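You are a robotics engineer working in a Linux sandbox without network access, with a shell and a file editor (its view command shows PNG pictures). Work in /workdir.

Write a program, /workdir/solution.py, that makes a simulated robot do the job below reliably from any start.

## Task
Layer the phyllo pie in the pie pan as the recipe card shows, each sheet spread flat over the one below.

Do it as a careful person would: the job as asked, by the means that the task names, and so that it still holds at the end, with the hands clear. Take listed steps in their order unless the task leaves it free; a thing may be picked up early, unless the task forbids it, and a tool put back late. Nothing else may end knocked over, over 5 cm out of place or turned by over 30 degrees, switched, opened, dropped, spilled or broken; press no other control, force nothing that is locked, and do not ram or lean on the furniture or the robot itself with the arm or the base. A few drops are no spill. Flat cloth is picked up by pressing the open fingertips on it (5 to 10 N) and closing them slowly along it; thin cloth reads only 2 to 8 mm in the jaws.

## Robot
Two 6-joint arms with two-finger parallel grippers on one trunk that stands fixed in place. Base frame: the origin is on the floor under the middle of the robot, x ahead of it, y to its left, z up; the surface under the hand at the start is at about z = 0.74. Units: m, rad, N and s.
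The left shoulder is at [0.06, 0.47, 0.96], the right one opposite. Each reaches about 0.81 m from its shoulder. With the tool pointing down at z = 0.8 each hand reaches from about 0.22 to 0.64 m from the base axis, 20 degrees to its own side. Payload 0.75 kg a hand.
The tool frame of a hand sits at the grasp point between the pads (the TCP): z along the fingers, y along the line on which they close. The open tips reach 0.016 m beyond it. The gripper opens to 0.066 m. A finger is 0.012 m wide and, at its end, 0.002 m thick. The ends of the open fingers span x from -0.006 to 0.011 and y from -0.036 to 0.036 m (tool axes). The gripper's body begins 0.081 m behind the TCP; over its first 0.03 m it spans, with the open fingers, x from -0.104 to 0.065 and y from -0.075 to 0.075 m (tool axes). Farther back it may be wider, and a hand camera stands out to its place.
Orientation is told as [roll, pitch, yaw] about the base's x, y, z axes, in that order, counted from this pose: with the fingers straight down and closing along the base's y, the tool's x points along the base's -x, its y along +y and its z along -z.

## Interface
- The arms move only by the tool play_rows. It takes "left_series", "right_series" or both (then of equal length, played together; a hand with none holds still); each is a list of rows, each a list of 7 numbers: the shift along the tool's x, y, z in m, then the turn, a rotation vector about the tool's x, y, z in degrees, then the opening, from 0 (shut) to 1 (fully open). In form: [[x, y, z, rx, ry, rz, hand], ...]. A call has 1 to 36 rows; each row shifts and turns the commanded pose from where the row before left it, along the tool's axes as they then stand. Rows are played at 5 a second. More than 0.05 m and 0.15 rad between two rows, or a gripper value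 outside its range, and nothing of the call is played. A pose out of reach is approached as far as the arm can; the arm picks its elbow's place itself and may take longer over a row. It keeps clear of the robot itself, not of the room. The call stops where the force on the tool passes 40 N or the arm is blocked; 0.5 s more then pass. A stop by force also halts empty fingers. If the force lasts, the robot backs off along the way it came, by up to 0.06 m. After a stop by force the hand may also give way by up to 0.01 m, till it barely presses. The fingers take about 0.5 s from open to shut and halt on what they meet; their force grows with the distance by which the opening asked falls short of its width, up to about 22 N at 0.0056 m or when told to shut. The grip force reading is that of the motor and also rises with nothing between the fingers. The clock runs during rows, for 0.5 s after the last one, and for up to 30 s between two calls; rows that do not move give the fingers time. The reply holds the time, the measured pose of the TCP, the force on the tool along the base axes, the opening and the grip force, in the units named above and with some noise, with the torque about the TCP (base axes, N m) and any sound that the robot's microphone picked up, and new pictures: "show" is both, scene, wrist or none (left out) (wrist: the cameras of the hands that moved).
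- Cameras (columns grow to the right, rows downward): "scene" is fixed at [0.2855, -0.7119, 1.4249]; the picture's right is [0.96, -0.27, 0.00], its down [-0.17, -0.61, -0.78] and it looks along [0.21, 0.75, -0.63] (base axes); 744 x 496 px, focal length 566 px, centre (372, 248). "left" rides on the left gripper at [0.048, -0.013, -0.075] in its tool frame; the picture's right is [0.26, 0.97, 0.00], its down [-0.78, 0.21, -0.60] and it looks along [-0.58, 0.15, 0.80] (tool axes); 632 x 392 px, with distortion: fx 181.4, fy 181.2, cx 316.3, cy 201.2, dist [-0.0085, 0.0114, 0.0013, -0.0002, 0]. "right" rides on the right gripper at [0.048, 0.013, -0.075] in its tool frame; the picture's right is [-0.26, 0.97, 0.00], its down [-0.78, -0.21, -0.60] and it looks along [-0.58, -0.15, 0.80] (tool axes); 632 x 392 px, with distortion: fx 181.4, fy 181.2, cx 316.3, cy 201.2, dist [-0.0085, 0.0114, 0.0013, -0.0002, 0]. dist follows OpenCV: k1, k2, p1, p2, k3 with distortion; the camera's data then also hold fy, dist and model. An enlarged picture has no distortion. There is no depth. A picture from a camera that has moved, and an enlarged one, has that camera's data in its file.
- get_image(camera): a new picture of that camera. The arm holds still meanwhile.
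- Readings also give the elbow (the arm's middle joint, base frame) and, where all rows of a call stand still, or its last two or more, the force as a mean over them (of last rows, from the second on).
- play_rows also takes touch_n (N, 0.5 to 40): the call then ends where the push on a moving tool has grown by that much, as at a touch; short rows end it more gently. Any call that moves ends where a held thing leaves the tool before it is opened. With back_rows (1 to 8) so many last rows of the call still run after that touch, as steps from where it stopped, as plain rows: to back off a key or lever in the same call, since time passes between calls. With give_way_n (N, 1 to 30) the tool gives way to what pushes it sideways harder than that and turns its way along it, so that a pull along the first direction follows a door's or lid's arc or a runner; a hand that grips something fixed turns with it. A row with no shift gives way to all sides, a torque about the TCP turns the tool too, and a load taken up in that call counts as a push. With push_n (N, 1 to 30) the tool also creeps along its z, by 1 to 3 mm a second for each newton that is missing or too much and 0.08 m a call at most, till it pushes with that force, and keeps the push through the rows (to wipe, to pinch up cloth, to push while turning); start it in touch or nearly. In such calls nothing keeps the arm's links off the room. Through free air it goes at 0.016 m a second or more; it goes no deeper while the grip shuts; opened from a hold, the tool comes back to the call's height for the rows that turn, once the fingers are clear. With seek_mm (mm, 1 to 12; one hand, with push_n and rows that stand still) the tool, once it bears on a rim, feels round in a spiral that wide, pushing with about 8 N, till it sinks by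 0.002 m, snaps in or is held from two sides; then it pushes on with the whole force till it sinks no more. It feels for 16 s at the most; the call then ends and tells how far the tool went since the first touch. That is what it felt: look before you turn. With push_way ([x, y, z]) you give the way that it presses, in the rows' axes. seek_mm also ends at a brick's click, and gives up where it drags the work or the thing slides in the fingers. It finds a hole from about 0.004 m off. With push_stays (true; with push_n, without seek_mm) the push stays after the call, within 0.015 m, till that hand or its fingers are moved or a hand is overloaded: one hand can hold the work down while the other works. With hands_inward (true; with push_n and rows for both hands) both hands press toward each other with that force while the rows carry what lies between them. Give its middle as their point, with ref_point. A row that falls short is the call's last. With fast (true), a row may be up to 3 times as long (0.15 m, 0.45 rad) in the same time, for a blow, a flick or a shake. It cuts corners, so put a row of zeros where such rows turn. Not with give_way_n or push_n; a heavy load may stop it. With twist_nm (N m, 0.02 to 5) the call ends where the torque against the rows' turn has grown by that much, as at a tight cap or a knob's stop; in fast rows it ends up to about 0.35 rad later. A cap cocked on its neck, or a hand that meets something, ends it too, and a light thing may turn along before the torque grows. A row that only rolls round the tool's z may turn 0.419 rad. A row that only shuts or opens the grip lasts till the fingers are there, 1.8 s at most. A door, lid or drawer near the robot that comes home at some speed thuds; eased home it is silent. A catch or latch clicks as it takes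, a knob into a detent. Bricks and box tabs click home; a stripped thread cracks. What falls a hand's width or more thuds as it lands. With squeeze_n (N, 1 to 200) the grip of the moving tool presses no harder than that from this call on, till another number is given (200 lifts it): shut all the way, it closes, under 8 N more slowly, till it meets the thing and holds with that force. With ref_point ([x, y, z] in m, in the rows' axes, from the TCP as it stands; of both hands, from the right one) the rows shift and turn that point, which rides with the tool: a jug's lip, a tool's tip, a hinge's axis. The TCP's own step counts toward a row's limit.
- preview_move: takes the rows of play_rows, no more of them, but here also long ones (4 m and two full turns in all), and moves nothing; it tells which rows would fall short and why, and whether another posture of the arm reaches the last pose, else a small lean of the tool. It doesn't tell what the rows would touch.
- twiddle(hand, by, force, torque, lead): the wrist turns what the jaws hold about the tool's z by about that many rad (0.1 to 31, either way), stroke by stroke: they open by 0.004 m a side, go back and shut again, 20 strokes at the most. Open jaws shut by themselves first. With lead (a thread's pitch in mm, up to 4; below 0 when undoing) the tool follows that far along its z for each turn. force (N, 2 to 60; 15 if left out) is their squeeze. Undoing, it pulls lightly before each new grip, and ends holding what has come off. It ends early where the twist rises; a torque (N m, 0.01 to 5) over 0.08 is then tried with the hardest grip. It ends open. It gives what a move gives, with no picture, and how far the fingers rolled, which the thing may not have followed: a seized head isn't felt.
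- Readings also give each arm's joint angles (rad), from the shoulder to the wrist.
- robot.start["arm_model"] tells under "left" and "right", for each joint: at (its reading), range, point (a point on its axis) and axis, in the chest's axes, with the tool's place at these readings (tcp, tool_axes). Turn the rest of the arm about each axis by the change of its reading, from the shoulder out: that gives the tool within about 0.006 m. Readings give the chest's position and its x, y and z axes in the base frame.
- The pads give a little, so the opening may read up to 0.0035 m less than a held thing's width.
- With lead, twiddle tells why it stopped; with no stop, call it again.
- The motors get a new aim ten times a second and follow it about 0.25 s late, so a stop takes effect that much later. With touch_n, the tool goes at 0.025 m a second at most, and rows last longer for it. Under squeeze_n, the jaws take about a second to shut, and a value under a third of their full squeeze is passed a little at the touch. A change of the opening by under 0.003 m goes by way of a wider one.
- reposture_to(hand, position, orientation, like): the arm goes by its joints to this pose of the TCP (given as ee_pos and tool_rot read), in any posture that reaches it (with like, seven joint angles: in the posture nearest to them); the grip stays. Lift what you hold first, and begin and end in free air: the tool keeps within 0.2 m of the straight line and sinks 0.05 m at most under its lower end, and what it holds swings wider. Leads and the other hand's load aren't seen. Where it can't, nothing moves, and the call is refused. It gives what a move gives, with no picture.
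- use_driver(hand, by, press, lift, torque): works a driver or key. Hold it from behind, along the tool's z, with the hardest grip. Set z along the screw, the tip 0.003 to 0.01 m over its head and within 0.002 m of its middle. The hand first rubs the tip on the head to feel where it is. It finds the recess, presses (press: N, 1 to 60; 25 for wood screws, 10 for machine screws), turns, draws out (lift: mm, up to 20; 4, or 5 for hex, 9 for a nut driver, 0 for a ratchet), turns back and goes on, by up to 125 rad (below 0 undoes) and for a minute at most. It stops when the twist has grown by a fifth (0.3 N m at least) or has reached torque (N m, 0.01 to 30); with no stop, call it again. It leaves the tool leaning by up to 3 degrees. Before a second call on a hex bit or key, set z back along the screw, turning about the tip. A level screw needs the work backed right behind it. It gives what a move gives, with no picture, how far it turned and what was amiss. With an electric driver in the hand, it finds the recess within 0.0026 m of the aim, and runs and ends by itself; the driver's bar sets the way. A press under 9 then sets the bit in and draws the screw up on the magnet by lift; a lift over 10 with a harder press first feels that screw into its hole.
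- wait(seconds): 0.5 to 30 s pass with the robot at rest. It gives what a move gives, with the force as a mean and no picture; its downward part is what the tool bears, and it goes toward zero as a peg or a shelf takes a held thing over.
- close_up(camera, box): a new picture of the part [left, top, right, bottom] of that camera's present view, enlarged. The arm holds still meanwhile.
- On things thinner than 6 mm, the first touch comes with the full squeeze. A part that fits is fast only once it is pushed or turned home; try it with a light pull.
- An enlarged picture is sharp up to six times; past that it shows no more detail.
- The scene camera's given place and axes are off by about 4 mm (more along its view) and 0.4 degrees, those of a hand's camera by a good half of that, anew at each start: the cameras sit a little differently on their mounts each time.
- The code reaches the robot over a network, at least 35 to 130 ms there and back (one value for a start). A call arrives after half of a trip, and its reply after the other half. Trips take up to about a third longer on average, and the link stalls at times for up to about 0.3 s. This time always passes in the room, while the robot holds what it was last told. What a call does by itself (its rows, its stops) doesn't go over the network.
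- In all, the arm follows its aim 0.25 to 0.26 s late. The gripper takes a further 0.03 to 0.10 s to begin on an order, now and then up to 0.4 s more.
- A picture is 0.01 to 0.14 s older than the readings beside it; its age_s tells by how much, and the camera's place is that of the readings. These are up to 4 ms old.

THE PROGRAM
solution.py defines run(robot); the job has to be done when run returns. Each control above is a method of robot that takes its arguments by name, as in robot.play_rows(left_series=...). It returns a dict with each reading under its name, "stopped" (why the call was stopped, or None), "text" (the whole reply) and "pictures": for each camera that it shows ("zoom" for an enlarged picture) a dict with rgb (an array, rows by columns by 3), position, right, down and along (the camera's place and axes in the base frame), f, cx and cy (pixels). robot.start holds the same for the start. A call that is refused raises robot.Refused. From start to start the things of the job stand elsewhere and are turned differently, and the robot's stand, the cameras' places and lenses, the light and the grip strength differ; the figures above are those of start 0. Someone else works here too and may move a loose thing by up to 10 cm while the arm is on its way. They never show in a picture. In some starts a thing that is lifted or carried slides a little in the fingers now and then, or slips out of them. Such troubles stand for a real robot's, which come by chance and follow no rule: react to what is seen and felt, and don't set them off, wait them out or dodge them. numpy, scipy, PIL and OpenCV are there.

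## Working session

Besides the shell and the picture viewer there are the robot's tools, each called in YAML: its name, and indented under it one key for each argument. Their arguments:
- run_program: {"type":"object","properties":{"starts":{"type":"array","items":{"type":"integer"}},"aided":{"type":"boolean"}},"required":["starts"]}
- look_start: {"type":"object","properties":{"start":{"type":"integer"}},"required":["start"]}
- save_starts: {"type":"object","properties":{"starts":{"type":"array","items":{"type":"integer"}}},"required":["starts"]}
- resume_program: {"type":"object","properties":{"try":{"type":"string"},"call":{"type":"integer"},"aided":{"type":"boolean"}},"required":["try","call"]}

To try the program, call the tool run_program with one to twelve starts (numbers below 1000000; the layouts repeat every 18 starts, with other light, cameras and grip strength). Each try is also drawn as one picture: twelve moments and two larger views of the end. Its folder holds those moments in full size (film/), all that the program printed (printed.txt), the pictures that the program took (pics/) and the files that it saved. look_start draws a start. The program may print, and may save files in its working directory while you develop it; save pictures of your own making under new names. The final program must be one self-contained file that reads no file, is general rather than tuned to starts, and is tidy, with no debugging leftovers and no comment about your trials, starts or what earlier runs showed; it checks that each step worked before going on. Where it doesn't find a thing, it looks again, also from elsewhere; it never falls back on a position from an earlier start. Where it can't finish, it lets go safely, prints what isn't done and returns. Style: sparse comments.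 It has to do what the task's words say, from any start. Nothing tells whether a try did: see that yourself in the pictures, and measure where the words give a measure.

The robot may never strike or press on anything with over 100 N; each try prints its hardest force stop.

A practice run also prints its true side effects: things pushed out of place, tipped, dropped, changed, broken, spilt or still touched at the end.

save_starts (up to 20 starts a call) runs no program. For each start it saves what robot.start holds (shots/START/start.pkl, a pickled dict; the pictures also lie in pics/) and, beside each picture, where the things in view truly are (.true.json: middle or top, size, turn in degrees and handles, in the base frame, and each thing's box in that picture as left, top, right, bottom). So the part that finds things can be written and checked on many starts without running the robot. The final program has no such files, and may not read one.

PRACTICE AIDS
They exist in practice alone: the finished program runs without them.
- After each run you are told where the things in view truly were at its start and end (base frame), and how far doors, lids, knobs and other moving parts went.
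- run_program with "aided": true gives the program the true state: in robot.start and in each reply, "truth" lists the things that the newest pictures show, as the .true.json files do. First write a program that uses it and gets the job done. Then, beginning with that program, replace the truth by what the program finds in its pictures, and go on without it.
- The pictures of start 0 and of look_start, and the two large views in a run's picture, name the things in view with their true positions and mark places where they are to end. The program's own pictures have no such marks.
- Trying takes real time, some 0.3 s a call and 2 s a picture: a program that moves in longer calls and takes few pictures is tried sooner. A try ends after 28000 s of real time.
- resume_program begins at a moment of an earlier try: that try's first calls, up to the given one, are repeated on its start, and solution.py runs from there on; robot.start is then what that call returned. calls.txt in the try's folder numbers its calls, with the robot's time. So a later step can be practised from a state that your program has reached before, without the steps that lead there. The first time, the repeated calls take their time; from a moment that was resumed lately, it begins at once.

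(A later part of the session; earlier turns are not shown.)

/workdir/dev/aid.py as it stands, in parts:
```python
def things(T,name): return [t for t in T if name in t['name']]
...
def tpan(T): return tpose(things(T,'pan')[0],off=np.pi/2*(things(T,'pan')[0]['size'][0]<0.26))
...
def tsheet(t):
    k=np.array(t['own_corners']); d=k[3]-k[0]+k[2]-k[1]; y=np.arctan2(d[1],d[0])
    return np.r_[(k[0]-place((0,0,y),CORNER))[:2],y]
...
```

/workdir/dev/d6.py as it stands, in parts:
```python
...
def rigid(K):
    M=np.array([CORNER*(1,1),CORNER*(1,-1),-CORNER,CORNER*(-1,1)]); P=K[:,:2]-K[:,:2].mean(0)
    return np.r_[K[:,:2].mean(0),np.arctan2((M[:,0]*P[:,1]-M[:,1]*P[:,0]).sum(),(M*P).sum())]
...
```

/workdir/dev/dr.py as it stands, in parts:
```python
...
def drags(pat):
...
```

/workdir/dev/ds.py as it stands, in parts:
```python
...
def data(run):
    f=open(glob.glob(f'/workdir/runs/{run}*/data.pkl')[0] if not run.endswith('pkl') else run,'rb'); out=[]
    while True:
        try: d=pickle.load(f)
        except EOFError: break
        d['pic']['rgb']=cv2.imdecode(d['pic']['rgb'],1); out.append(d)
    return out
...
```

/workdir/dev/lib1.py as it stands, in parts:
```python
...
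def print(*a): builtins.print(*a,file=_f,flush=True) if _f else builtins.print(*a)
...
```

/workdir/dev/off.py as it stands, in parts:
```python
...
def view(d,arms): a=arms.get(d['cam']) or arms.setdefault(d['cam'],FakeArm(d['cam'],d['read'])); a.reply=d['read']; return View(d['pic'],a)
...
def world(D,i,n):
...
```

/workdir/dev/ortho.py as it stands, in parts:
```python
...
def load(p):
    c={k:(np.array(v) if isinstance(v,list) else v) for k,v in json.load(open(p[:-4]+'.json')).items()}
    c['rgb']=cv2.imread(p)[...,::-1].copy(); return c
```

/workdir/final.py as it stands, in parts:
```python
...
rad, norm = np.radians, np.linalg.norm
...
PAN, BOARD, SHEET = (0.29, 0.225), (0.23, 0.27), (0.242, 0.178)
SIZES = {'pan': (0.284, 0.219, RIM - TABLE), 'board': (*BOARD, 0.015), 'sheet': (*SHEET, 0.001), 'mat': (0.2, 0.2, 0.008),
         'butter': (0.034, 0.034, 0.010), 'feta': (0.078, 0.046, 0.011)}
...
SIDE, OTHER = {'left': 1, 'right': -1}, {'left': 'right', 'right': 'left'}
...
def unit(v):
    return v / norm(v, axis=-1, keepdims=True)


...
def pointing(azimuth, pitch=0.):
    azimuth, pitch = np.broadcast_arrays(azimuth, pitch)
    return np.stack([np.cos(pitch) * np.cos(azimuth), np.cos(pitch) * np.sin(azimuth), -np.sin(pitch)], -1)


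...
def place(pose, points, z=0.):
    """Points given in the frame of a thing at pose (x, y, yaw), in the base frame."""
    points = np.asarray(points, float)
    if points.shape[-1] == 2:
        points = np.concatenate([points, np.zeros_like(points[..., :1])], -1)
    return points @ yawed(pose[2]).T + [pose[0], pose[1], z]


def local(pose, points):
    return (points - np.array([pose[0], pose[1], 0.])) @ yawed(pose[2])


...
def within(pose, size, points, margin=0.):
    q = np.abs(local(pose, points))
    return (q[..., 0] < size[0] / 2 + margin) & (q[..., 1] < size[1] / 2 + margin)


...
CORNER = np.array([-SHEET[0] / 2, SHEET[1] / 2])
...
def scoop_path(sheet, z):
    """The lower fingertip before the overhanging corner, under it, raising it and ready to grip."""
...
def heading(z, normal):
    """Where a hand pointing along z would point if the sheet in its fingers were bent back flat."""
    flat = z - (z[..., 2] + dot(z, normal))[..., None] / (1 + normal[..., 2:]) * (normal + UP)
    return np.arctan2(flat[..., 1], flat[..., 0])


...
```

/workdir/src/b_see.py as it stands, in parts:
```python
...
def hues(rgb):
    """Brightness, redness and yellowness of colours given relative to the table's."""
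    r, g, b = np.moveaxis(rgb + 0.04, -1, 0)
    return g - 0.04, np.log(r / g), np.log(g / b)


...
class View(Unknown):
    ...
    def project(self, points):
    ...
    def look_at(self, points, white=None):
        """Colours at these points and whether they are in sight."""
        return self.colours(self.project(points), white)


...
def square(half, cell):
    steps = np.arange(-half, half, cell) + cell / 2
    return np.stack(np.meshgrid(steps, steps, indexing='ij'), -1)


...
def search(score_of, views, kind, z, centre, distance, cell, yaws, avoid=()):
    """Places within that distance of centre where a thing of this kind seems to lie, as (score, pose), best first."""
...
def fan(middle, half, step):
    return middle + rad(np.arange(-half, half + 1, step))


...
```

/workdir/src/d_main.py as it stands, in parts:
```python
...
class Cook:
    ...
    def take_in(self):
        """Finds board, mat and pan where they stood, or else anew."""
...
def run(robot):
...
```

View /tmp/m.png

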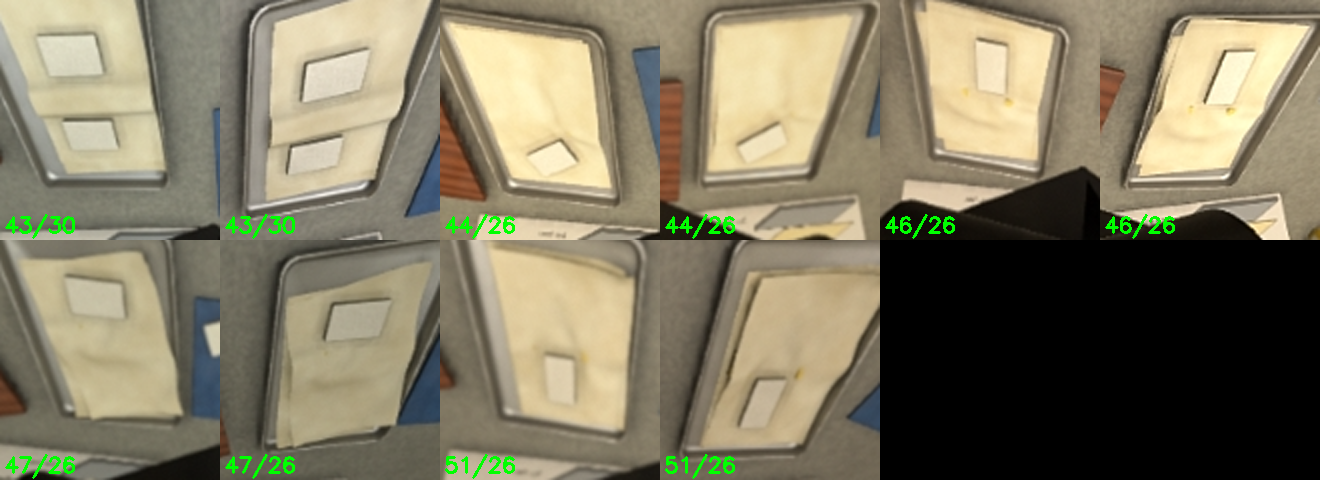

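```bash
cd /workdir && export OMP_NUM_THREADS=1 OPENBLAS_NUM_THREADS=1; python dev/d6.py 037 -v; python dev/r1.py "QUIET=True" 037 | head -1; python - <<'E'
import pickle,numpy as np
R=pickle.load(open('/tmp/r1.pkl','rb'))
for r in R: print(r[0][-2:],*[np.array(x[4:]).round().astype(int) for x in r[1]],end='; ')
E
```

```text
39/0 -1  1 sk -17 p 40  41 pred  -1 res   1 mid   9, -7 A   8, -8 tip   7, -4, -5 pan   4, -1,-1
39/1 -1  1 sk -17 p 40  35 pred   0 res   1 mid   3, -2 A   1, -5 tip   2, -0, -5 pan  -0,  2,-0
39/2 -1  1 sk -13 p 40  31 pred  -2 res   5 mid  -1, -2 A  -5, -8 tip  -1, -1, -6 pan   0,  2, 0
41/0  1  1 sk -75 p 36  40 pred   2 res  -7 mid   8, -6 A  15,  3 tip   5, -5,  1 pan   4, -6,-1
41/1 -1  1 sk  -0 p 73  36 pred   1 res   1 mid   8, 10 A   6,  7 tip   2, -2, -4 pan   0, -3,-1
42/0 -1  1 sk  37 p 26  35 pred   5 res  -0 mid   1, -8 A  -6,-18 tip  -2, -0, -3 pan  -2,  1, 1
42/1  1  1 sk -58 p 46  45 pred  -1 res   5 mid  -0, 13 A  -6,  4 tip   0,  2,  3 pan  -1,  2, 1
43/0 -1  1 sk -17 p 40  65 pred   2 res   1 mid   2, 13 A  -2,  7 tip   0,  3, -1 pan  -1,  1,-0
43/1 -1  1 sk -16 p 41  65 pred   1 res   2 mid  -8, 13 A -13,  6 tip  -4,  6, -2 pan  -3,  4, 0
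44/0 -1  1 sk  -9 p 41  40 pred  -1 res   1 mid  -5, -6 A  -6, -8 tip   7, -4, -3 pan   5,  1, 1
44/1 -1  1 sk -16 p 40  36 pred   0 res   1 mid  -4, -1 A  -6, -4 tip   6, -0, -3 pan   5,  4, 1
46/0  1 -1 sk   1 p 31  40 pred   0 res   4 mid  -2,  2 A  -9, -8 tip   2,  1,  0 pan   1,  1, 0
46/1  1 -1 sk  -8 p 30  35 pred  -3 res   0 mid -15, -4 A -11,  1 tip   1,  2,  1 pan  -0,  2, 0
47/0 -1  1 sk   0 p 30  40 pred   0 res   1 mid   8, -0 A   6, -4 tip   7,  3, -4 pan   2,  3,-1
47/1 -1  1 sk  -6 p 35  51 pred   1 res   9 mid  12, 11 A  -2,-13 tip   4,  3, -6 pan   0,  5,-1
48/0  1 -1 sk -35 p 51  73 pred   1 res   5 mid  -4,  6 A -12, -7 tip   0,  1,  3 pan  -1,  1,-0
48/1  1  1 sk -65 p 45  35 pred  -1 res   1 mid   2,  3 A   2,  3 tip  -0, -0,  3 pan  -3,  1, 0
49/0  1  1 sk -39 p 58  51 pred  -5 res  -6 mid  -3,-17 A  16,  3 tip  -3, -2,  4 pan  -2,  0, 0
49/1  1 -1 sk -22 p 35  51 pred   0 res   8 mid  10,  8 A  -1, -9 tip  -1,  2,  5 pan  -4,  3, 0
50/0  1 -1 sk -16 p 41  40 pred   2 res  -0 mid -10,  4 A -12,  1 tip  -2,  3,  3 pan  -2,  5,-0
50/1  1  1 sk -64 p 40  35 pred  -2 res   1 mid  -0,  9 A   1, 10 tip  -1,  9, -1 pan  -2,  7, 0
51/0  1  1 sk -69 p 40  40 pred  -2 res   4 mid  10, 11 A   8,  7 tip   0,  6,  2 pan  -3,  6,-0
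51/1 -1  1 sk  18 p 65  40 pred   0 res   1 mid  11, 17 A  10, 15 tip   1,  7, -1 pan  -3,  5,-1
52/0  1  1 sk -76 p 36  40 pred  -0 res   0 mid -13, 26 A -13, 26 tip   8,  6,  2 pan   7,  2,-1
52/1  1  1 sk -54 p 45  41 pred  -3 res   4 mid   8, 13 A   5, 10 tip   8,  7,  0 pan   7,  5,-1
1 1 8 pred,res,mid,A mean [-1.5  0.5  1.4  6.5  3.3  8.3] std [ 1.8  4.2  7.1 12.4  9.3  7.2] tip-pan [1.1 0.8] [1.2 1.9]
1 -1 5 pred,res,mid,A mean [ 0.   3.5 -4.2  3.3 -9.3 -4.6] std [1.5 3.1 8.3 4.  4.2 4.5] tip-pan [ 1.4 -0.5] [1.  0.9]
-1 1 12 pred,res,mid,A mean [ 0.6  2.1  3.   3.2 -0.8 -2.6] std [1.7 2.5 6.5 8.6 6.7 9.3] tip-pan [ 1.7 -0.9] [1.6 2.4]
sheet 0 [ 0.3  0.5  0.1  1.5 -0.8 -0.5] [ 2.3  3.5  7.4 11.1 10.3 10.7]
sheet 1 [-0.4  2.9  2.2  7.6 -1.3  2.1] [1.3 2.9 7.9 6.5 6.5 8.1]
sheet 2 [-2.1  5.  -0.6 -1.7 -5.  -8.1] [0. 0. 0. 0. 0. 0.]
25 drags: x y z yaw median [-0.4  0.4 -0.4  1.6] std [5.4 3.  2.4 3.5] mad [5.3 2.  2.8 2.5] time 4.0
39 [14 -2  1  2] [7 0 0 2] [ 0  0 -4  6]; 41 [12 -5  3 -7] [ 6 -2  4  1]; 42 [-4  4 -3  0] [-4  3 -1  5]; 43 [ 8  3 -3  2] [ 7  3 -6  2]; 44 [-3 -1 -1  2] [-4  1 -3  2]; 46 [-3  1  0  5] [-1  1  1  1]; 47 [ 5  2 -4  1] [ 7  2 -1  9]; 48 [ 0 -1 -1  6] [-2  0 -1  2]; 49 [ 4 -6  2 -5] [-1  0  1  8]; 50 [-3  2  0  0] [-2  0  2  2]; 51 [-5  3 -2  4] [-1 -4  2  0]; 52 [8 0 1 0] [3 9 0 4]; 
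```

```bash
cd /workdir && cat > dev/d10.py <<'E'
exec(open('/workdir/dev/d6.py').read().split("rows=[]")[0])
for d in drags(sys.argv[1]):
    P=d['plan']; R=d['rec']
    if any(r['K'] is None for r in R) or len(R)<6: continue
    pan=tpan(d['T']); g,e=R[0],R[4]; dp=d['pan']-pan; dp=np.r_[dp[:2],0]
    K0=g['K']; dd=K0[2]-K0[3]; y0=np.arctan2(dd[1],dd[0])+np.pi/2; sk=heading(g['R'][:,2],-P.flip*g['R'][:,1])-y0
    tool=lambda r:(r['K'][0]+dp-r['tip'])@r['R']*1e3*(P.flip,-P.flip,1)
    Ke,Kf=local(pan,e['K']),local(pan,R[-1]['K']); s=rigid(Kf); A=place(s,CORNER)[:2]-CORNER
    cA=lambda K:(K[2,:2]+0.3004*unit(K[0,:2]-K[2,:2])-CORNER)*1e3
    I=lambda v:'%3d,%3d'%tuple(np.round(v[:2]))+(',%3d'%round(v[2]) if len(v)>2 else '')
    print('%d/%d %2d %2d sk%4.0f'%(d['n'],d['i'],SIDE[P.side],P.flip,np.degrees(sk)),'Atool',I(tool(g)),'>',I(tool(e)),' tip',I((local(pan,e['tip']-dp)[:2]-CORNER)*1e3),' Aheld',I((Ke[0,:2]-CORNER)*1e3),' Afromc',I(cA(Ke)),'>',I(cA(Kf)),' Arigid',I(A*1e3),'C',I((Kf[2,:2]+CORNER)*1e3))
E
python dev/d10.py 037
```

```text
39/0 -1  1 sk -17 Atool  -2,  1,-19 >  -6,  4,-18  tip  26,-21  Aheld  18,-14  Afromc   8, -8 >   9, -8  Arigid   8, -8 C  11, -5
39/1 -1  1 sk -17 Atool  -2, -1,-22 >  -5,  0,-21  tip  24,-21  Aheld  10,-12  Afromc   0, -5 >   0, -5  Arigid   1, -5 C   4,  1
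39/2 -1  1 sk -13 Atool  -5, -2,-23 >  -5, -6,-23  tip  22,-22  Aheld   2,-11  Afromc  -6, -6 >  -8, -8  Arigid  -5, -8 C   2,  7
41/0  1  1 sk -75 Atool   0,  6,-15 >   0,  9,-16  tip  20,-14  Aheld  22, -7  Afromc  12,  1 >  13,  3  Arigid  15,  3 C  -1,-15
41/1 -1  1 sk  -0 Atool -19, -6, -5 > -18, -3, -7  tip  21,-15  Aheld  15,  2  Afromc   5,  9 >   5,  7  Arigid   6,  7 C  10, 14
42/0 -1  1 sk  37 Atool -11, -4,-17 > -12, -5,-14  tip  20,-18  Aheld   4,-18  Afromc  -4,-13 >  -6,-19  Arigid  -6,-18 C   7,  2
42/1  1  1 sk -58 Atool  12,  1,-22 >   8, -1,-23  tip  23,-18  Aheld   9, -7  Afromc  -7,  3 >  -7,  5  Arigid  -6,  4 C   6, 24
43/0 -1  1 sk -17 Atool -11, -5,-19 > -13, -3,-17  tip  23,-15  Aheld  18, -2  Afromc  -2, 11 >  -2,  6  Arigid  -2,  7 C   8, 20
43/1 -1  1 sk -16 Atool -11, -5,-24 > -11, -6,-19  tip  21,-17  Aheld  12, -4  Afromc -11, 12 > -14,  7  Arigid -13,  6 C  -6, 20
44/0 -1  1 sk  -9 Atool  -8,  1,-28 >  -7, -1,-28  tip  24,-23  Aheld   3,-15  Afromc  -6, -8 >  -6, -8  Arigid  -6, -8 C  -4, -5
44/1 -1  1 sk -16 Atool  -7,  2,-27 >  -7, -2,-27  tip  23,-23  Aheld   2,-11  Afromc  -7, -4 >  -7, -3  Arigid  -6, -4 C  -3,  2
46/0  1 -1 sk   1 Atool  -9,  1,-24 >  -9,  0,-25  tip  24,-18  Aheld   6,-13  Afromc  -7, -5 >  -9, -9  Arigid  -9, -8 C   5, 13
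46/1  1 -1 sk  -8 Atool  -8, -1,-24 >  -7,  0,-24  tip  24,-19  Aheld   7,-10  Afromc -10,  3 > -11,  2  Arigid -11,  1 C -19, -8
47/0 -1  1 sk   0 Atool -10,  2,-17 > -12, -1,-13  tip  26,-18  Aheld  17, -8  Afromc   7, -2 >   5, -4  Arigid   6, -4 C  10,  3
47/1 -1  1 sk  -6 Atool   1, -3,-22 >  -1,  1,-19  tip  25,-20  Aheld  14,-20  Afromc  -7,-10 >  -7,-11  Arigid  -2,-13 C  22, 39
48/0  1 -1 sk -35 Atool  11, -1,-20 >  11, -1,-21  tip  22,-17  Aheld   9,-22  Afromc -14, -9 > -14, -7  Arigid -12, -7 C   4, 20
48/1  1  1 sk -65 Atool   8, -1,-24 >   7, -2,-24  tip  24,-20  Aheld  11, -3  Afromc   1,  4 >   0,  4  Arigid   2,  3 C  -1,  3
49/0  1  1 sk -39 Atool -12, -2,-16 > -13,  8,-12  tip  21,-20  Aheld  29, -9  Afromc  13,  9 >  12,  7  Arigid  16,  3 C -22,-32
49/1  1 -1 sk -22 Atool   5,  0,-22 >   5,  2,-20  tip  26,-19  Aheld  13,-21  Afromc  -4,-13 >  -3, -7  Arigid  -1, -9 C  20, 29
50/0  1 -1 sk -16 Atool   2,  1,-26 >   1, -1,-26  tip  23,-20  Aheld   2,-18  Afromc  -9,-12 > -12,  0  Arigid -12,  1 C  -7,  7
50/1  1  1 sk -64 Atool   3, -3,-25 >   5, -3,-24  tip  23,-15  Aheld  11,  2  Afromc   1, 10 >   0, 11  Arigid   1, 10 C  -3,  8
51/0  1  1 sk -69 Atool   0, -3,-21 >  -1, -3,-21  tip  23,-16  Aheld  19,  2  Afromc   8, 10 >   5,  6  Arigid   8,  7 C  12, 16
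51/1 -1  1 sk  18 Atool -20,  1,-10 > -18, -1,-12  tip  25,-15  Aheld  15, -3  Afromc   1,  5 >   9, 16  Arigid  10, 15 C  11, 19
52/0  1  1 sk -76 Atool   3,  3,-17 >   2,  1,-20  tip  21,-13  Aheld  18,  2  Afromc -23, 24 > -18, 23  Arigid -13, 26 C -14, 29
52/1  1  1 sk -54 Atool  -1,  3,-24 >  -1, -1,-26  tip  23,-15  Aheld  13,  3  Afromc   3, 10 >   3, 10  Arigid   5, 10 C  10, 18
```

```bash
cd /workdir && cat > dev/d11.py <<'E'
exec(open('/workdir/dev/d6.py').read().split("rows=[]")[0])
X=[]
for d in drags(sys.argv[1]):
    P=d['plan']; R=d['rec']
    if any(r['K'] is None for r in R) or len(R)<6: continue
    pan=tpan(d['T']); g,e=R[0],R[4]; dp=d['pan']-pan; dp=np.r_[dp[:2],0]
    K0=g['K']; dd=K0[2]-K0[3]; y0=np.arctan2(dd[1],dd[0])+np.pi/2; body=np.r_[((K0[2]+K0[3])/2-SHEET[0]/2*pointing(y0))[:2],y0]
    t=min(things(d['T'],'sheet'),key=lambda t:norm(np.array(t['centre'])-K0.mean(0))); s0=tsheet(t)
    h1=local(s0,scoop_path(s0,P.axes[0][:,2])[-1])[:2]-CORNER; h2=local(body,g['tip']-dp)[:2]-CORNER; h3=local(s0,g['tip']-dp)[:2]-CORNER
    s=rigid(local(pan,R[-1]['K'])); tip=local(pan,e['tip']-dp)
    hf=local(s,tip)[:2]-CORNER; A=place(s,CORNER)[:2]-CORNER
    X.append(np.r_[A,h1-hf,h3-hf,h2-hf]*1e3)
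    if '-v' in sys.argv: print(d['n'],d['i'],X[-1].round())
X=np.array(X); print('now, planned, tip-before, tip-after\n',X.mean(0),'\n',X.std(0))
E
python dev/d11.py 037 -v
```

```text
39 0 [ 8. -8.  3. -1. -1.  4.  3.  2.]
39 1 [ 1. -5. -2.  2. -5.  4.  1.  1.]
39 2 [-5. -8. -5.  1. -4. -0. -0. -2.]
41 0 [15.  3.  4. -5. -1.  3.  0.  3.]
41 1 [ 6.  7. -5.  1. -6.  1.  4.  0.]
42 0 [ -6. -18.  -5.  -5.   1.  -3.  -1.  -1.]
42 1 [-6.  4. -9.  8. -8.  8. -3.  6.]
43 0 [-2.  7. -8.  4. -7.  5. -4.  5.]
43 1 [-13.   6. -17.   6. -14.   3.  -8.   3.]
44 0 [-6. -8. -8.  4. -7.  0. -3.  0.]
44 1 [-6. -4. -7.  8. -6.  3. -4.  2.]
46 0 [ -9.  -8. -11.   1.  -8.   4.  -8.   2.]
46 1 [-11.   1. -15.   6. -13.   8. -13.   4.]
47 0 [ 6. -4.  2.  4. -2.  6. -1.  1.]
47 1 [ -2. -13.  -4.   1.  -5.   2.  -1.   3.]
48 0 [-12.  -7. -11.   4. -10.   8.  -7.   4.]
48 1 [ 2.  3. -8.  2. -6.  1.  0. -2.]
49 0 [16.  3.  5.  2.  6. 38.  5.  1.]
49 1 [-1. -9. -5.  0. -2.  3. -2.  4.]
50 0 [-12.   1. -12.  11. -12.  11.  -9.  11.]
50 1 [ 1. 10. -9.  4. -7.  4. -2. -2.]
51 0 [ 8.  7. -5.  1. -2. 36. -2. -0.]
51 1 [10. 15. -2. 10.  0.  9. -1.  8.]
52 0 [-13.  26. -23.  17. -28.  23. -24.  19.]
52 1 [ 5. 10. -1.  7. -5.  6.  0. -1.]
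now, planned, tip-before, tip-after
 [-1.2  0.5 -6.3  3.8 -6.1  7.5 -3.2  2.8] 
 [ 8.5  9.5  6.4  4.7  6.3 10.1  5.9  4.5]
```

```bash
cd /workdir && export OMP_NUM_THREADS=1 OPENBLAS_NUM_THREADS=1; cat > dev/r2.py <<'E'
# replay of surveys: scores of fillings in the pan, true and ghost
exec(open('/workdir/dev/dr.py').read().split("if __name__")[0])
exec(open('/workdir/src/d_main.py').read())
import multiprocessing as mp
def one(run):
    D=data(run); n=int(run.split('start')[1]); c=Cook(types.SimpleNamespace(start=D[0]['read'])); i=0; out=[]
    while i<len(D):
        d=D[i]
        if 'survey' not in d['tag']: i+=1; continue
        T=world(D,i,n); c.views=[view(D[i],c.arms),view(D[i+1],c.arms)]; i+=2
        if not c.take_in(): continue
        pan=tpan(T); ns=len({x['tag'] for x in D[:i] if 'drag' in x['tag']})
        for kind,open_ in (('butter',1),('feta',2)):
            if ns not in(open_,open_+1): continue
            tr=[np.array(t['centre']) for x in D[i-2:i] for t in things(x['truth'],kind) if 'centre' in t and within(pan,PAN,np.array(t['centre'])) and ns==open_]
            for a,p in search(partial(outline_score,on_dough=True),c.views,kind,0.755,c.pan.pose,0.14,0.002,fan(0,40 if kind=='butter' else 85,10))[:4]:
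                if not within(c.pan.pose,PAN,p,-0.03): continue
                size=np.array(SIZES[kind][:2]); g=square(0.5,0.1).reshape(-1,2); ring=np.array([x for x in square(0.5,0.05).reshape(-1,2) if abs(x).max()>0.46])
                ys=[]
                for v in c.views:
                    (A,sa),(B,sb)=v.look_at(place(p,g*size*0.7,0.755)[None]),v.look_at(place(p,ring*(size+0.024),0.75)[None])
                    if sa.all(): ys.append(np.r_[np.median(hues(A)[2])-np.median(hues(B)[2]),np.median(hues(A)[0])/np.median(hues(B)[0])])
                out.append((n,int(d['tag'][:2]),kind=='feta',any(norm(t[:2]-p[:2])<0.025 for t in tr),a,*np.mean(ys,0)))
    return out
if __name__=='__main__':
    runs=[r.split('/')[-1] for a in sys.argv[1:] for r in sorted(glob.glob('/workdir/runs/'+a+'*'))]
    with mp.Pool(2) as p: X=np.array(sum(p.map(one,runs,1),[]))
    np.set_printoptions(precision=2)
    for k in(0,1):
        for t in(1,0):
            m=(X[:,2]==k)&(X[:,3]==t); print('feta' if k else 'butter','true' if t else 'ghost',m.sum(),*np.percentile(X[m,4:],[0,5,50,95,100],0).T)
    print(X[(X[:,3]==1)&(X[:,4]<0.65)|(X[:,3]==0)&(X[:,4]>0.52)])
E
python dev/r2.py 037
```

```text
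butter true 61 [0.74 0.75 0.8  0.86 0.87] [0.46 0.5  0.57 0.62 0.63] [0.97 0.98 0.99 1.03 1.04]
butter ghost 8 [0.48 0.48 0.52 0.56 0.56] [0.02 0.02 0.07 0.15 0.16] [0.81 0.81 0.85 0.87 0.87]
feta true 71 [0.69 0.76 0.86 0.92 0.92] [-0.15 -0.12 -0.09 -0.08 -0.08] [1.05 1.06 1.11 1.14 1.16]
feta ghost 147 [0.29 0.31 0.46 0.56 0.63] [-0.03 -0.01  0.03  0.06  0.07] [1.02 1.1  1.36 1.65 1.77]
[[39.   26.    1.    0.    0.54  0.03  1.53]
 [39.   30.    0.    0.    0.56  0.16  0.84]
 [39.   30.    1.    0.    0.55  0.03  1.54]
 [39.   30.    0.    0.    0.56  0.11  0.81]
 [39.   30.    1.    0.    0.55  0.02  1.56]
 [39.   30.    1.    0.    0.54  0.04  1.64]
 [39.   30.    0.    0.    0.54  0.13  0.82]
 [39.   30.    1.    0.    0.56  0.03  1.64]
 [39.   30.    1.    0.    0.54  0.01  1.58]
 [39.   31.    0.    0.    0.54  0.13  0.84]
 [39.   31.    1.    0.    0.56  0.03  1.54]
 [39.   31.    1.    0.    0.53  0.05  1.52]
 [44.   26.    1.    0.    0.52  0.02  1.32]
 [44.   26.    1.    0.    0.53  0.03  1.29]
 [46.   26.    1.    0.    0.53  0.03  1.59]
 [47.   26.    1.    0.    0.55  0.06  1.39]
 [47.   26.    1.    0.    0.55  0.05  1.42]
 [47.   26.    1.    0.    0.54  0.05  1.47]
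 [48.   30.    1.    0.    0.59  0.05  1.47]
 [48.   30.    1.    0.    0.58  0.03  1.56]
 [48.   30.    1.    0.    0.55  0.04  1.31]
 [48.   30.    1.    0.    0.59  0.06  1.41]
 [50.   30.    1.    0.    0.61  0.03  1.37]
 [50.   30.    1.    0.    0.62  0.03  1.39]
 [50.   30.    1.    0.    0.63  0.02  1.42]
 [50.   30.    1.    0.    0.53  0.03  1.46]
 [50.   30.    1.    0.    0.59  0.03  1.38]
 [51.   26.    1.    0.    0.53  0.01  1.33]]
```

```bash
cd /workdir && grep -n 'close' runs/037_start41/rows.txt | tail -7 | cut -c1-170; python - <<'E'
exec(open('/workdir/dev/dr.py').read().split("if __name__")[0])
D=data('037_start41'); P=[d for d in D if 'survey' in d['tag']][-8:]
print([ (t['centre'],t['tilt'],t['yaw']) for t in things(P[0]['truth'],'feta')])
ims=[]
for d in P[:2]+P[-2:]:
    v=view(d,{}); c=v.project(np.array([[0.54,0.08,0.76]]))[0].astype(int)
    im=np.pad(d['pic']['rgb'],((100,100),(100,100),(0,0)))[c[1]+100-45:c[1]+100+45,c[0]+100-50:c[0]+100+50]
    ims.append(cv2.resize(im,None,fx=3,fy=3,interpolation=cv2.INTER_CUBIC))
mont(ims,4,300)
E
grep -h 'left the tool' runs/0[23]*/log.txt | cut -c1-60
```

```text
80:127 29close l 3 t196.0 p [580 131 774] F [-6  3  2] w 66.0 gf 0.1 ask 1.00 
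81:128 29close l 4 t197.3 p [578 129 757] F [-6  2  2] w 66.0 gf 0.2 ask 1.00 
82:129 29close l 8 t201.4 p [581 128 758] F [-4  2  2] w 40.3 gf 3.0 ask 0.00 
83:130 29close l 6 t203.2 p [582 127 848] F [ 1  1 -3] w 40.3 gf 3.1 ask 0.00 
84:131 29close l 11 t205.1 p [542  12 846] F [ 9 -7 -2] w 26.6 gf 0.0 ask 0.00 stopped in row 7 (left hand): the held thing left the tool; the commanded pose is now the m
85:132 29close l 3 t206.4 p [540  12 845] F [ 6 -4 -2] w 57.9 gf 0.0 ask 0.88 
86:133 29close l 8 t208.8 p [543  10 976] F [-1  1 -4] w 57.9 gf 0.0 ask 0.88 
[([0.409, -0.048, 0.755], 7, -105.0), ([0.562, 0.08, 0.762], 157, -165.0)]
   MSG 93 22close stopped in row 6 (left hand): the held thi
   MSG 93 22close stopped in row 6 (left hand): the held thi
   MSG 121 30close stopped in row 4 (left hand): the held th
   MSG 119 30close stopped in row 6 (left hand): the held th
   MSG 127 31close stopped in row 6 (left hand): the held th
   MSG 45 11close stopped in row 5 (left hand): the held thi
   MSG 128 31close stopped in row 6 (left hand): the held th
   MSG 131 29close stopped in row 7 (left hand): the held th
   MSG 113 25close stopped in row 5 (left hand): the held th
```

View /tmp/m.png

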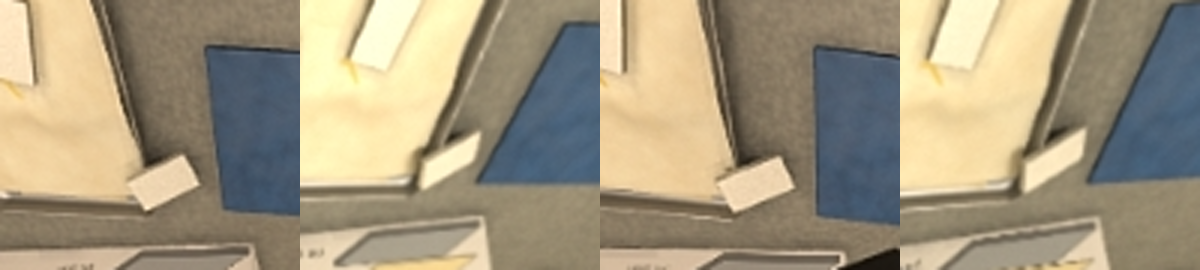

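```bash
cd /workdir; wc -l src/*.py; cat src/a_core.py
```

```text
  280 src/a_core.py
  395 src/b_see.py
  170 src/c_plan.py
  262 src/d_main.py
 1107 total
"""Layers the phyllo pie: each sheet is taken by a corner and drawn into the pan."""
from collections import namedtuple
from contextlib import suppress
from functools import partial
from itertools import permutations, product

import cv2
import numpy as np
from scipy.interpolate import PchipInterpolator
from scipy.linalg import block_diag
from scipy.ndimage import gaussian_filter1d, maximum_filter, maximum_filter1d, minimum_filter1d
from scipy.spatial.transform import Rotation

rad, norm = np.radians, np.linalg.norm
UP = np.array([0., 0., 1.])
POINT_DOWN = np.diag([-1., 1., -1.])

TABLE, RIM, PAN_FLOOR, BOARD_TOP = 0.74, 0.764, 0.744, 0.77
PAN, BOARD, SHEET = (0.29, 0.225), (0.23, 0.27), (0.242, 0.178)
SIZES = {'pan': (0.284, 0.219, RIM - TABLE), 'board': (*BOARD, 0.015), 'sheet': (*SHEET, 0.001), 'mat': (0.2, 0.2, 0.008),
         'butter': (0.034, 0.034, 0.010), 'feta': (0.078, 0.046, 0.011)}
RECIPE = ('sheet', 'butter', 'sheet', 'feta', 'sheet')

SHOULDER = {'left': np.array([0.06, 0.47, 0.96]), 'right': np.array([0.06, -0.47, 0.96])}
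SIDE, OTHER = {'left': 1, 'right': -1}, {'left': 'right', 'right': 'left'}
UPPER_ARM, FOREARM, WRIST, ELBOW_SET = 0.3059, 0.300, 0.1997, 0.197
OFFSET_DOUBT = np.r_[rad((1.5, 1.2, 1.2, 3, 2, 2)), 0.003, 0.003, 0.003]
JAW, TIP = 0.066, 0.016
STAND_FRONT, STAND_TOP = 0.172, 0.83


# ---------------------------------------------------------------- geometry

def turn(vector):
    return Rotation.from_rotvec(vector).as_matrix()


def turn_of(R):
    return Rotation.from_matrix(R).as_rotvec()


def yawed(angle):
    return turn(angle * UP)


def unit(v):
    return v / norm(v, axis=-1, keepdims=True)


def dot(a, b):
    return (a * b).sum(-1)


def wrap(angle, period=2 * np.pi):
    return (angle + period / 2) % period - period / 2


def pointing(azimuth, pitch=0.):
    azimuth, pitch = np.broadcast_arrays(azimuth, pitch)
    return np.stack([np.cos(pitch) * np.cos(azimuth), np.cos(pitch) * np.sin(azimuth), -np.sin(pitch)], -1)


def frame(z, y):
    """Tool axes with this z, closing as nearly as possible along y."""
    y = unit(y - z * dot(y, z)[..., None])
    return np.stack([np.cross(y, z), y, z], -1)


def facing(azimuth, pitch):
    """Tool axes with the fingertips level with each other."""
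    return frame(pointing(azimuth, pitch), pointing(np.asarray(azimuth) + np.pi / 2))


def place(pose, points, z=0.):
    """Points given in the frame of a thing at pose (x, y, yaw), in the base frame."""
    points = np.asarray(points, float)
    if points.shape[-1] == 2:
        points = np.concatenate([points, np.zeros_like(points[..., :1])], -1)
    return points @ yawed(pose[2]).T + [pose[0], pose[1], z]


def local(pose, points):
    return (points - np.array([pose[0], pose[1], 0.])) @ yawed(pose[2])


def carried(pose, old, new):
    """Where a thing at pose gets to by the motion that takes old to new."""
    return np.r_[place(new, local(old, pose))[:2], pose[2] + new[2] - old[2]]


def within(pose, size, points, margin=0.):
    q = np.abs(local(pose, points))
    return (q[..., 0] < size[0] / 2 + margin) & (q[..., 1] < size[1] / 2 + margin)


def joints(side, p, R):
    """Joint angles (shoulder to wrist) and the wrist's distance from the shoulder."""
    d = p - WRIST * R[..., 2] - SHOULDER[side]
    far = norm(d, axis=-1)
    r = np.clip(far, 0.05, UPPER_ARM + FOREARM - 1e-4)
    azimuth, polar = np.arctan2(d[..., 1], d[..., 0]), np.arccos(d[..., 2] / far)
    upper = polar - np.arccos((UPPER_ARM ** 2 + r * r - FOREARM ** 2) / (2 * UPPER_ARM * r))
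    fore = polar + np.arccos((FOREARM ** 2 + r * r - UPPER_ARM ** 2) / (2 * FOREARM * r))
    M = np.swapaxes(facing(azimuth, fore - np.pi / 2), -1, -2) @ R
    s, q2 = -SIDE[side], upper - ELBOW_SET
    return np.stack([s * azimuth, q2, fore - q2, s * np.arctan2(M[..., 1, 2], M[..., 0, 2]),
                     np.arccos(np.clip(M[..., 2, 2], -1, 1)), s * np.arctan2(M[..., 2, 1], -M[..., 2, 0])], -1), far


def strain(side, p, R):
    """How far a pose lies beyond the arm's comfortable range; zero inside it."""
    q, far = joints(side, p, R)
    q = np.degrees(q)
    over = [(far - 0.592) / 0.005, (0.2 - far) / 0.01, (q[..., 1] - 66) / 3, (12 - q[..., 4]) / 4,
            (q[..., 4] - 119) / 3, (abs(q[..., 3]) - 150) / 8, (abs(q[..., 5]) - 160) / 5]
    return np.clip(over, 0, None).sum(0)


def levers(side, p, R):
    """How the hand turns and shifts with each joint, and with a shift along its own axes."""
    q, shoulder, wrist = joints(side, p, R)[0], SHOULDER[side], p - WRIST * R[:, 2]
    azimuth = -SIDE[side] * q[0]
    elbow = shoulder + UPPER_ARM * pointing(azimuth, q[1] + ELBOW_SET - np.pi / 2)
    hinge, forearm = pointing(azimuth + np.pi / 2), unit(wrist - elbow)
    axes = np.array([UP, hinge, hinge, forearm, turn(-SIDE[side] * q[3] * forearm) @ hinge, R[:, 2]])
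    shifts = np.cross(axes, p - np.array([shoulder, shoulder, elbow, wrist, wrist, wrist]))
    return np.block([[axes.T, np.zeros((3, 3))], [shifts.T, R]])


def reachable(side, p, R, limit=0.598):
    d = p - WRIST * R[:, 2] - SHOULDER[side]
    bend = np.arccos(d[2] / norm(d)) - ELBOW_SET - rad(68.5)
    limit = min(limit, (UPPER_ARM + FOREARM) * np.cos(max(bend, 0.)))
    return p - unit(d) * max(0., norm(d) - limit)


def shell(*spans):
    axes = [np.linspace(a, b, int((b - a) / 0.018) + 2) for a, b in spans]
    grid = np.stack(np.meshgrid(*axes), -1).reshape(-1, 3)
    return grid[((grid == grid.min(0)) | (grid == grid.max(0))).any(1)]


PALM = np.vstack([shell((-.02, .02), (-.075, .075), (-.1, -.071)), shell((.03, .064), (-.024, .024), (-.094, -.071)),
                  shell((-.116, -.03), (-.025, .025), (-.138, -.093)), shell((-.03, .03), (-.03, .03), (-.22, -.1))])


def hand_points(width):
    fingers = [(a * min(.006 + .33 * t, .027), b * (width / 2 + c * min(.002 + .42 * t, .026)), TIP - t)
               for t in np.linspace(0, .085, 11) for a in (-1, 1) for b in (-1, 1) for c in (0, 1)]
    return np.vstack([PALM, fingers])


# ---------------------------------------------------------------- arms

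class Unknown:
    """Numbers to be found from pictures; guess and spread (a covariance) tell what is known beforehand."""

    def __init__(self, guess, spread):
        self.value = self.guess = np.array(guess, float)
        self.spread = spread


class Arm:
    """Moves one hand through true poses, making up for the offsets, sag and friction of its joints."""

    def __init__(self, robot, side):
        self.robot, self.side, self.reply = robot, side, robot.start
        self.opening, self.white = min(1., self.width / JAW), None
        self.resync()
        # The offsets turn the hand by degrees, but hardly shift it while it points down.
        shifts = levers(side, *self.goal)[3:] / 0.004
        self.offsets = Unknown(np.zeros(9), np.linalg.inv(np.diag(OFFSET_DOUBT ** -2) + shifts.T @ shifts))
        self.seen_from, self.rest = self.goal[0], np.zeros(6)

    @property
    def width(self):
        return self.reply[self.side + '_width']

    def reading(self):
        R = Rotation.from_euler('xyz', self.reply[self.side + '_tool_rot']).as_matrix() @ POINT_DOWN
        return np.array(self.reply[self.side + '_ee_pos'], float), R

    def rest_at(self, p):
        """The error that the offsets left unexplained at the last look, which holds only near that place."""
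        return self.rest * np.exp(-(norm(p - self.seen_from) / 0.12) ** 2)

    def error(self, p, R):
        return levers(self.side, p, R) @ self.offsets.value + self.rest_at(p)

    def truly(self, pose):
        error = self.error(*pose)
        return pose[0] + error[3:], turn(error[:3]) @ pose[1]

    def as_read(self, p, R):
        pose = p, R
        for _ in range(2):
            error = self.error(*pose)
            pose = p - error[3:], turn(-error[:3]) @ R
        return reachable(self.side, *pose), pose[1]

    def pose(self):
        return self.truly(self.reading())

    def true_goal(self):
        return self.truly(self.goal)

    def resync(self):
        self.goal = self.command = self.reading()
        self.lift, self.trim = np.zeros(2), np.zeros(3)

    def aim(self, p, R, before, lift):
        q = joints(self.side, p, R)[0]
        shoulder, azimuth = SHOULDER[self.side], -SIDE[self.side] * q[0]
        out, axis = pointing(azimuth), pointing(azimuth - np.pi / 2)
        elbow = shoulder + UPPER_ARM * pointing(azimuth, q[1] + ELBOW_SET - np.pi / 2)
        weight = p - 0.1 * R[:, 2]
        sag = rad([3.5 * (weight - shoulder) @ out, 3.8 * (weight - elbow) @ out]).clip(1e-3)
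        lift = np.clip(lift - 8 * (q - before)[1:3] / sag, 0, 1)
        for centre, angle in ((elbow, lift[1] * sag[1]), (shoulder, lift[0] * sag[0])):
            T = turn(angle * axis)
            p, R = centre + T @ (p - centre), T @ R
        return reachable(self.side, p + self.trim, R, 0.601), R, q, lift

    def rows(self, path, step, swing):
        (p, R), (pc, Rc), opening, lift = self.goal, self.command, self.opening, self.lift
        q, out = joints(self.side, p, R)[0], []
        for p1, R1, *rest in path:
            p1, R1 = self.as_read(p1, R1)
            opening1, change = rest[0] if rest else opening, turn_of(R.T @ R1)
            count = int(np.ceil(max(norm(p1 - p) / step, norm(change) / swing, abs(opening1 - opening) / 0.2, 1)))
            for t in np.arange(1, count + 1) / count:
                Rg = R @ turn(change * t)
                pg = reachable(self.side, p + (p1 - p) * t, Rg)
                grip = float(np.clip(opening + (opening1 - opening) * t, 0, 1))
                pn, Rn, q, lift = self.aim(pg, Rg, q, lift)
                d, r = pn - pc, turn_of(Rc.T @ Rn)
                parts = int(np.ceil(max(norm(d) / 0.048, norm(r) / 0.145, 1e-9)))
                for _ in range(parts):
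                    row = [float(x) for x in (*(Rc.T @ d / parts), *np.degrees(r / parts), grip)]
                    pc, Rc = pc + d / parts, Rc @ turn(r / parts)
                    out.append((row, (pg, Rg), (pc, Rc), lift))
            p, R, opening = p1, R1, opening1
        return out

    def play(self, rows, **options):
        self.reply = self.robot.play_rows(**{self.side + '_series': rows}, **options)

    def move(self, path, step=0.025, swing=0.11, learn=0., **options):
        """Follows (position, axes[, opening]) poses; False where the hand did not get through."""
        rows = self.rows(path, step, swing)
        for i in range(0, len(rows), 36):
            part = rows[i:i + 36]
            self.play([r[0] for r in part], **options)
            row, self.goal, self.command, self.lift = part[-1]
            self.opening = row[6]
            miss = self.reading()[0] - self.goal[0]
            if self.reply['stopped'] or norm(miss) > 0.035 or 'out of reach' in self.reply['text']:
                self.resync()
                return False
        if learn and norm(miss) < 0.015:
            trim = self.trim - learn * miss
            self.trim = trim * min(1., 0.012 / max(norm(trim), 1e-9))
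        return True

    def grip(self, opening, rows=3, **options):
        self.opening = float(opening)
        self.play([[0.] * 6 + [self.opening]] * rows, **options)

    def jump(self, p, R):
        """Goes through free air by the joints."""
        p, R = self.as_read(p, R)
        like = np.insert(joints(self.side, p, R)[0], 2, 0.)
        orientation = Rotation.from_matrix(R @ POINT_DOWN).as_euler('xyz')
        self.reply = self.robot.reposture_to(hand=self.side, position=p.tolist(), orientation=orientation.tolist(),
                                             like=like.tolist())
        self.resync()
        if self.reply['stopped']:
            return False
        self.goal = self.command = (p, R)
        return True
```

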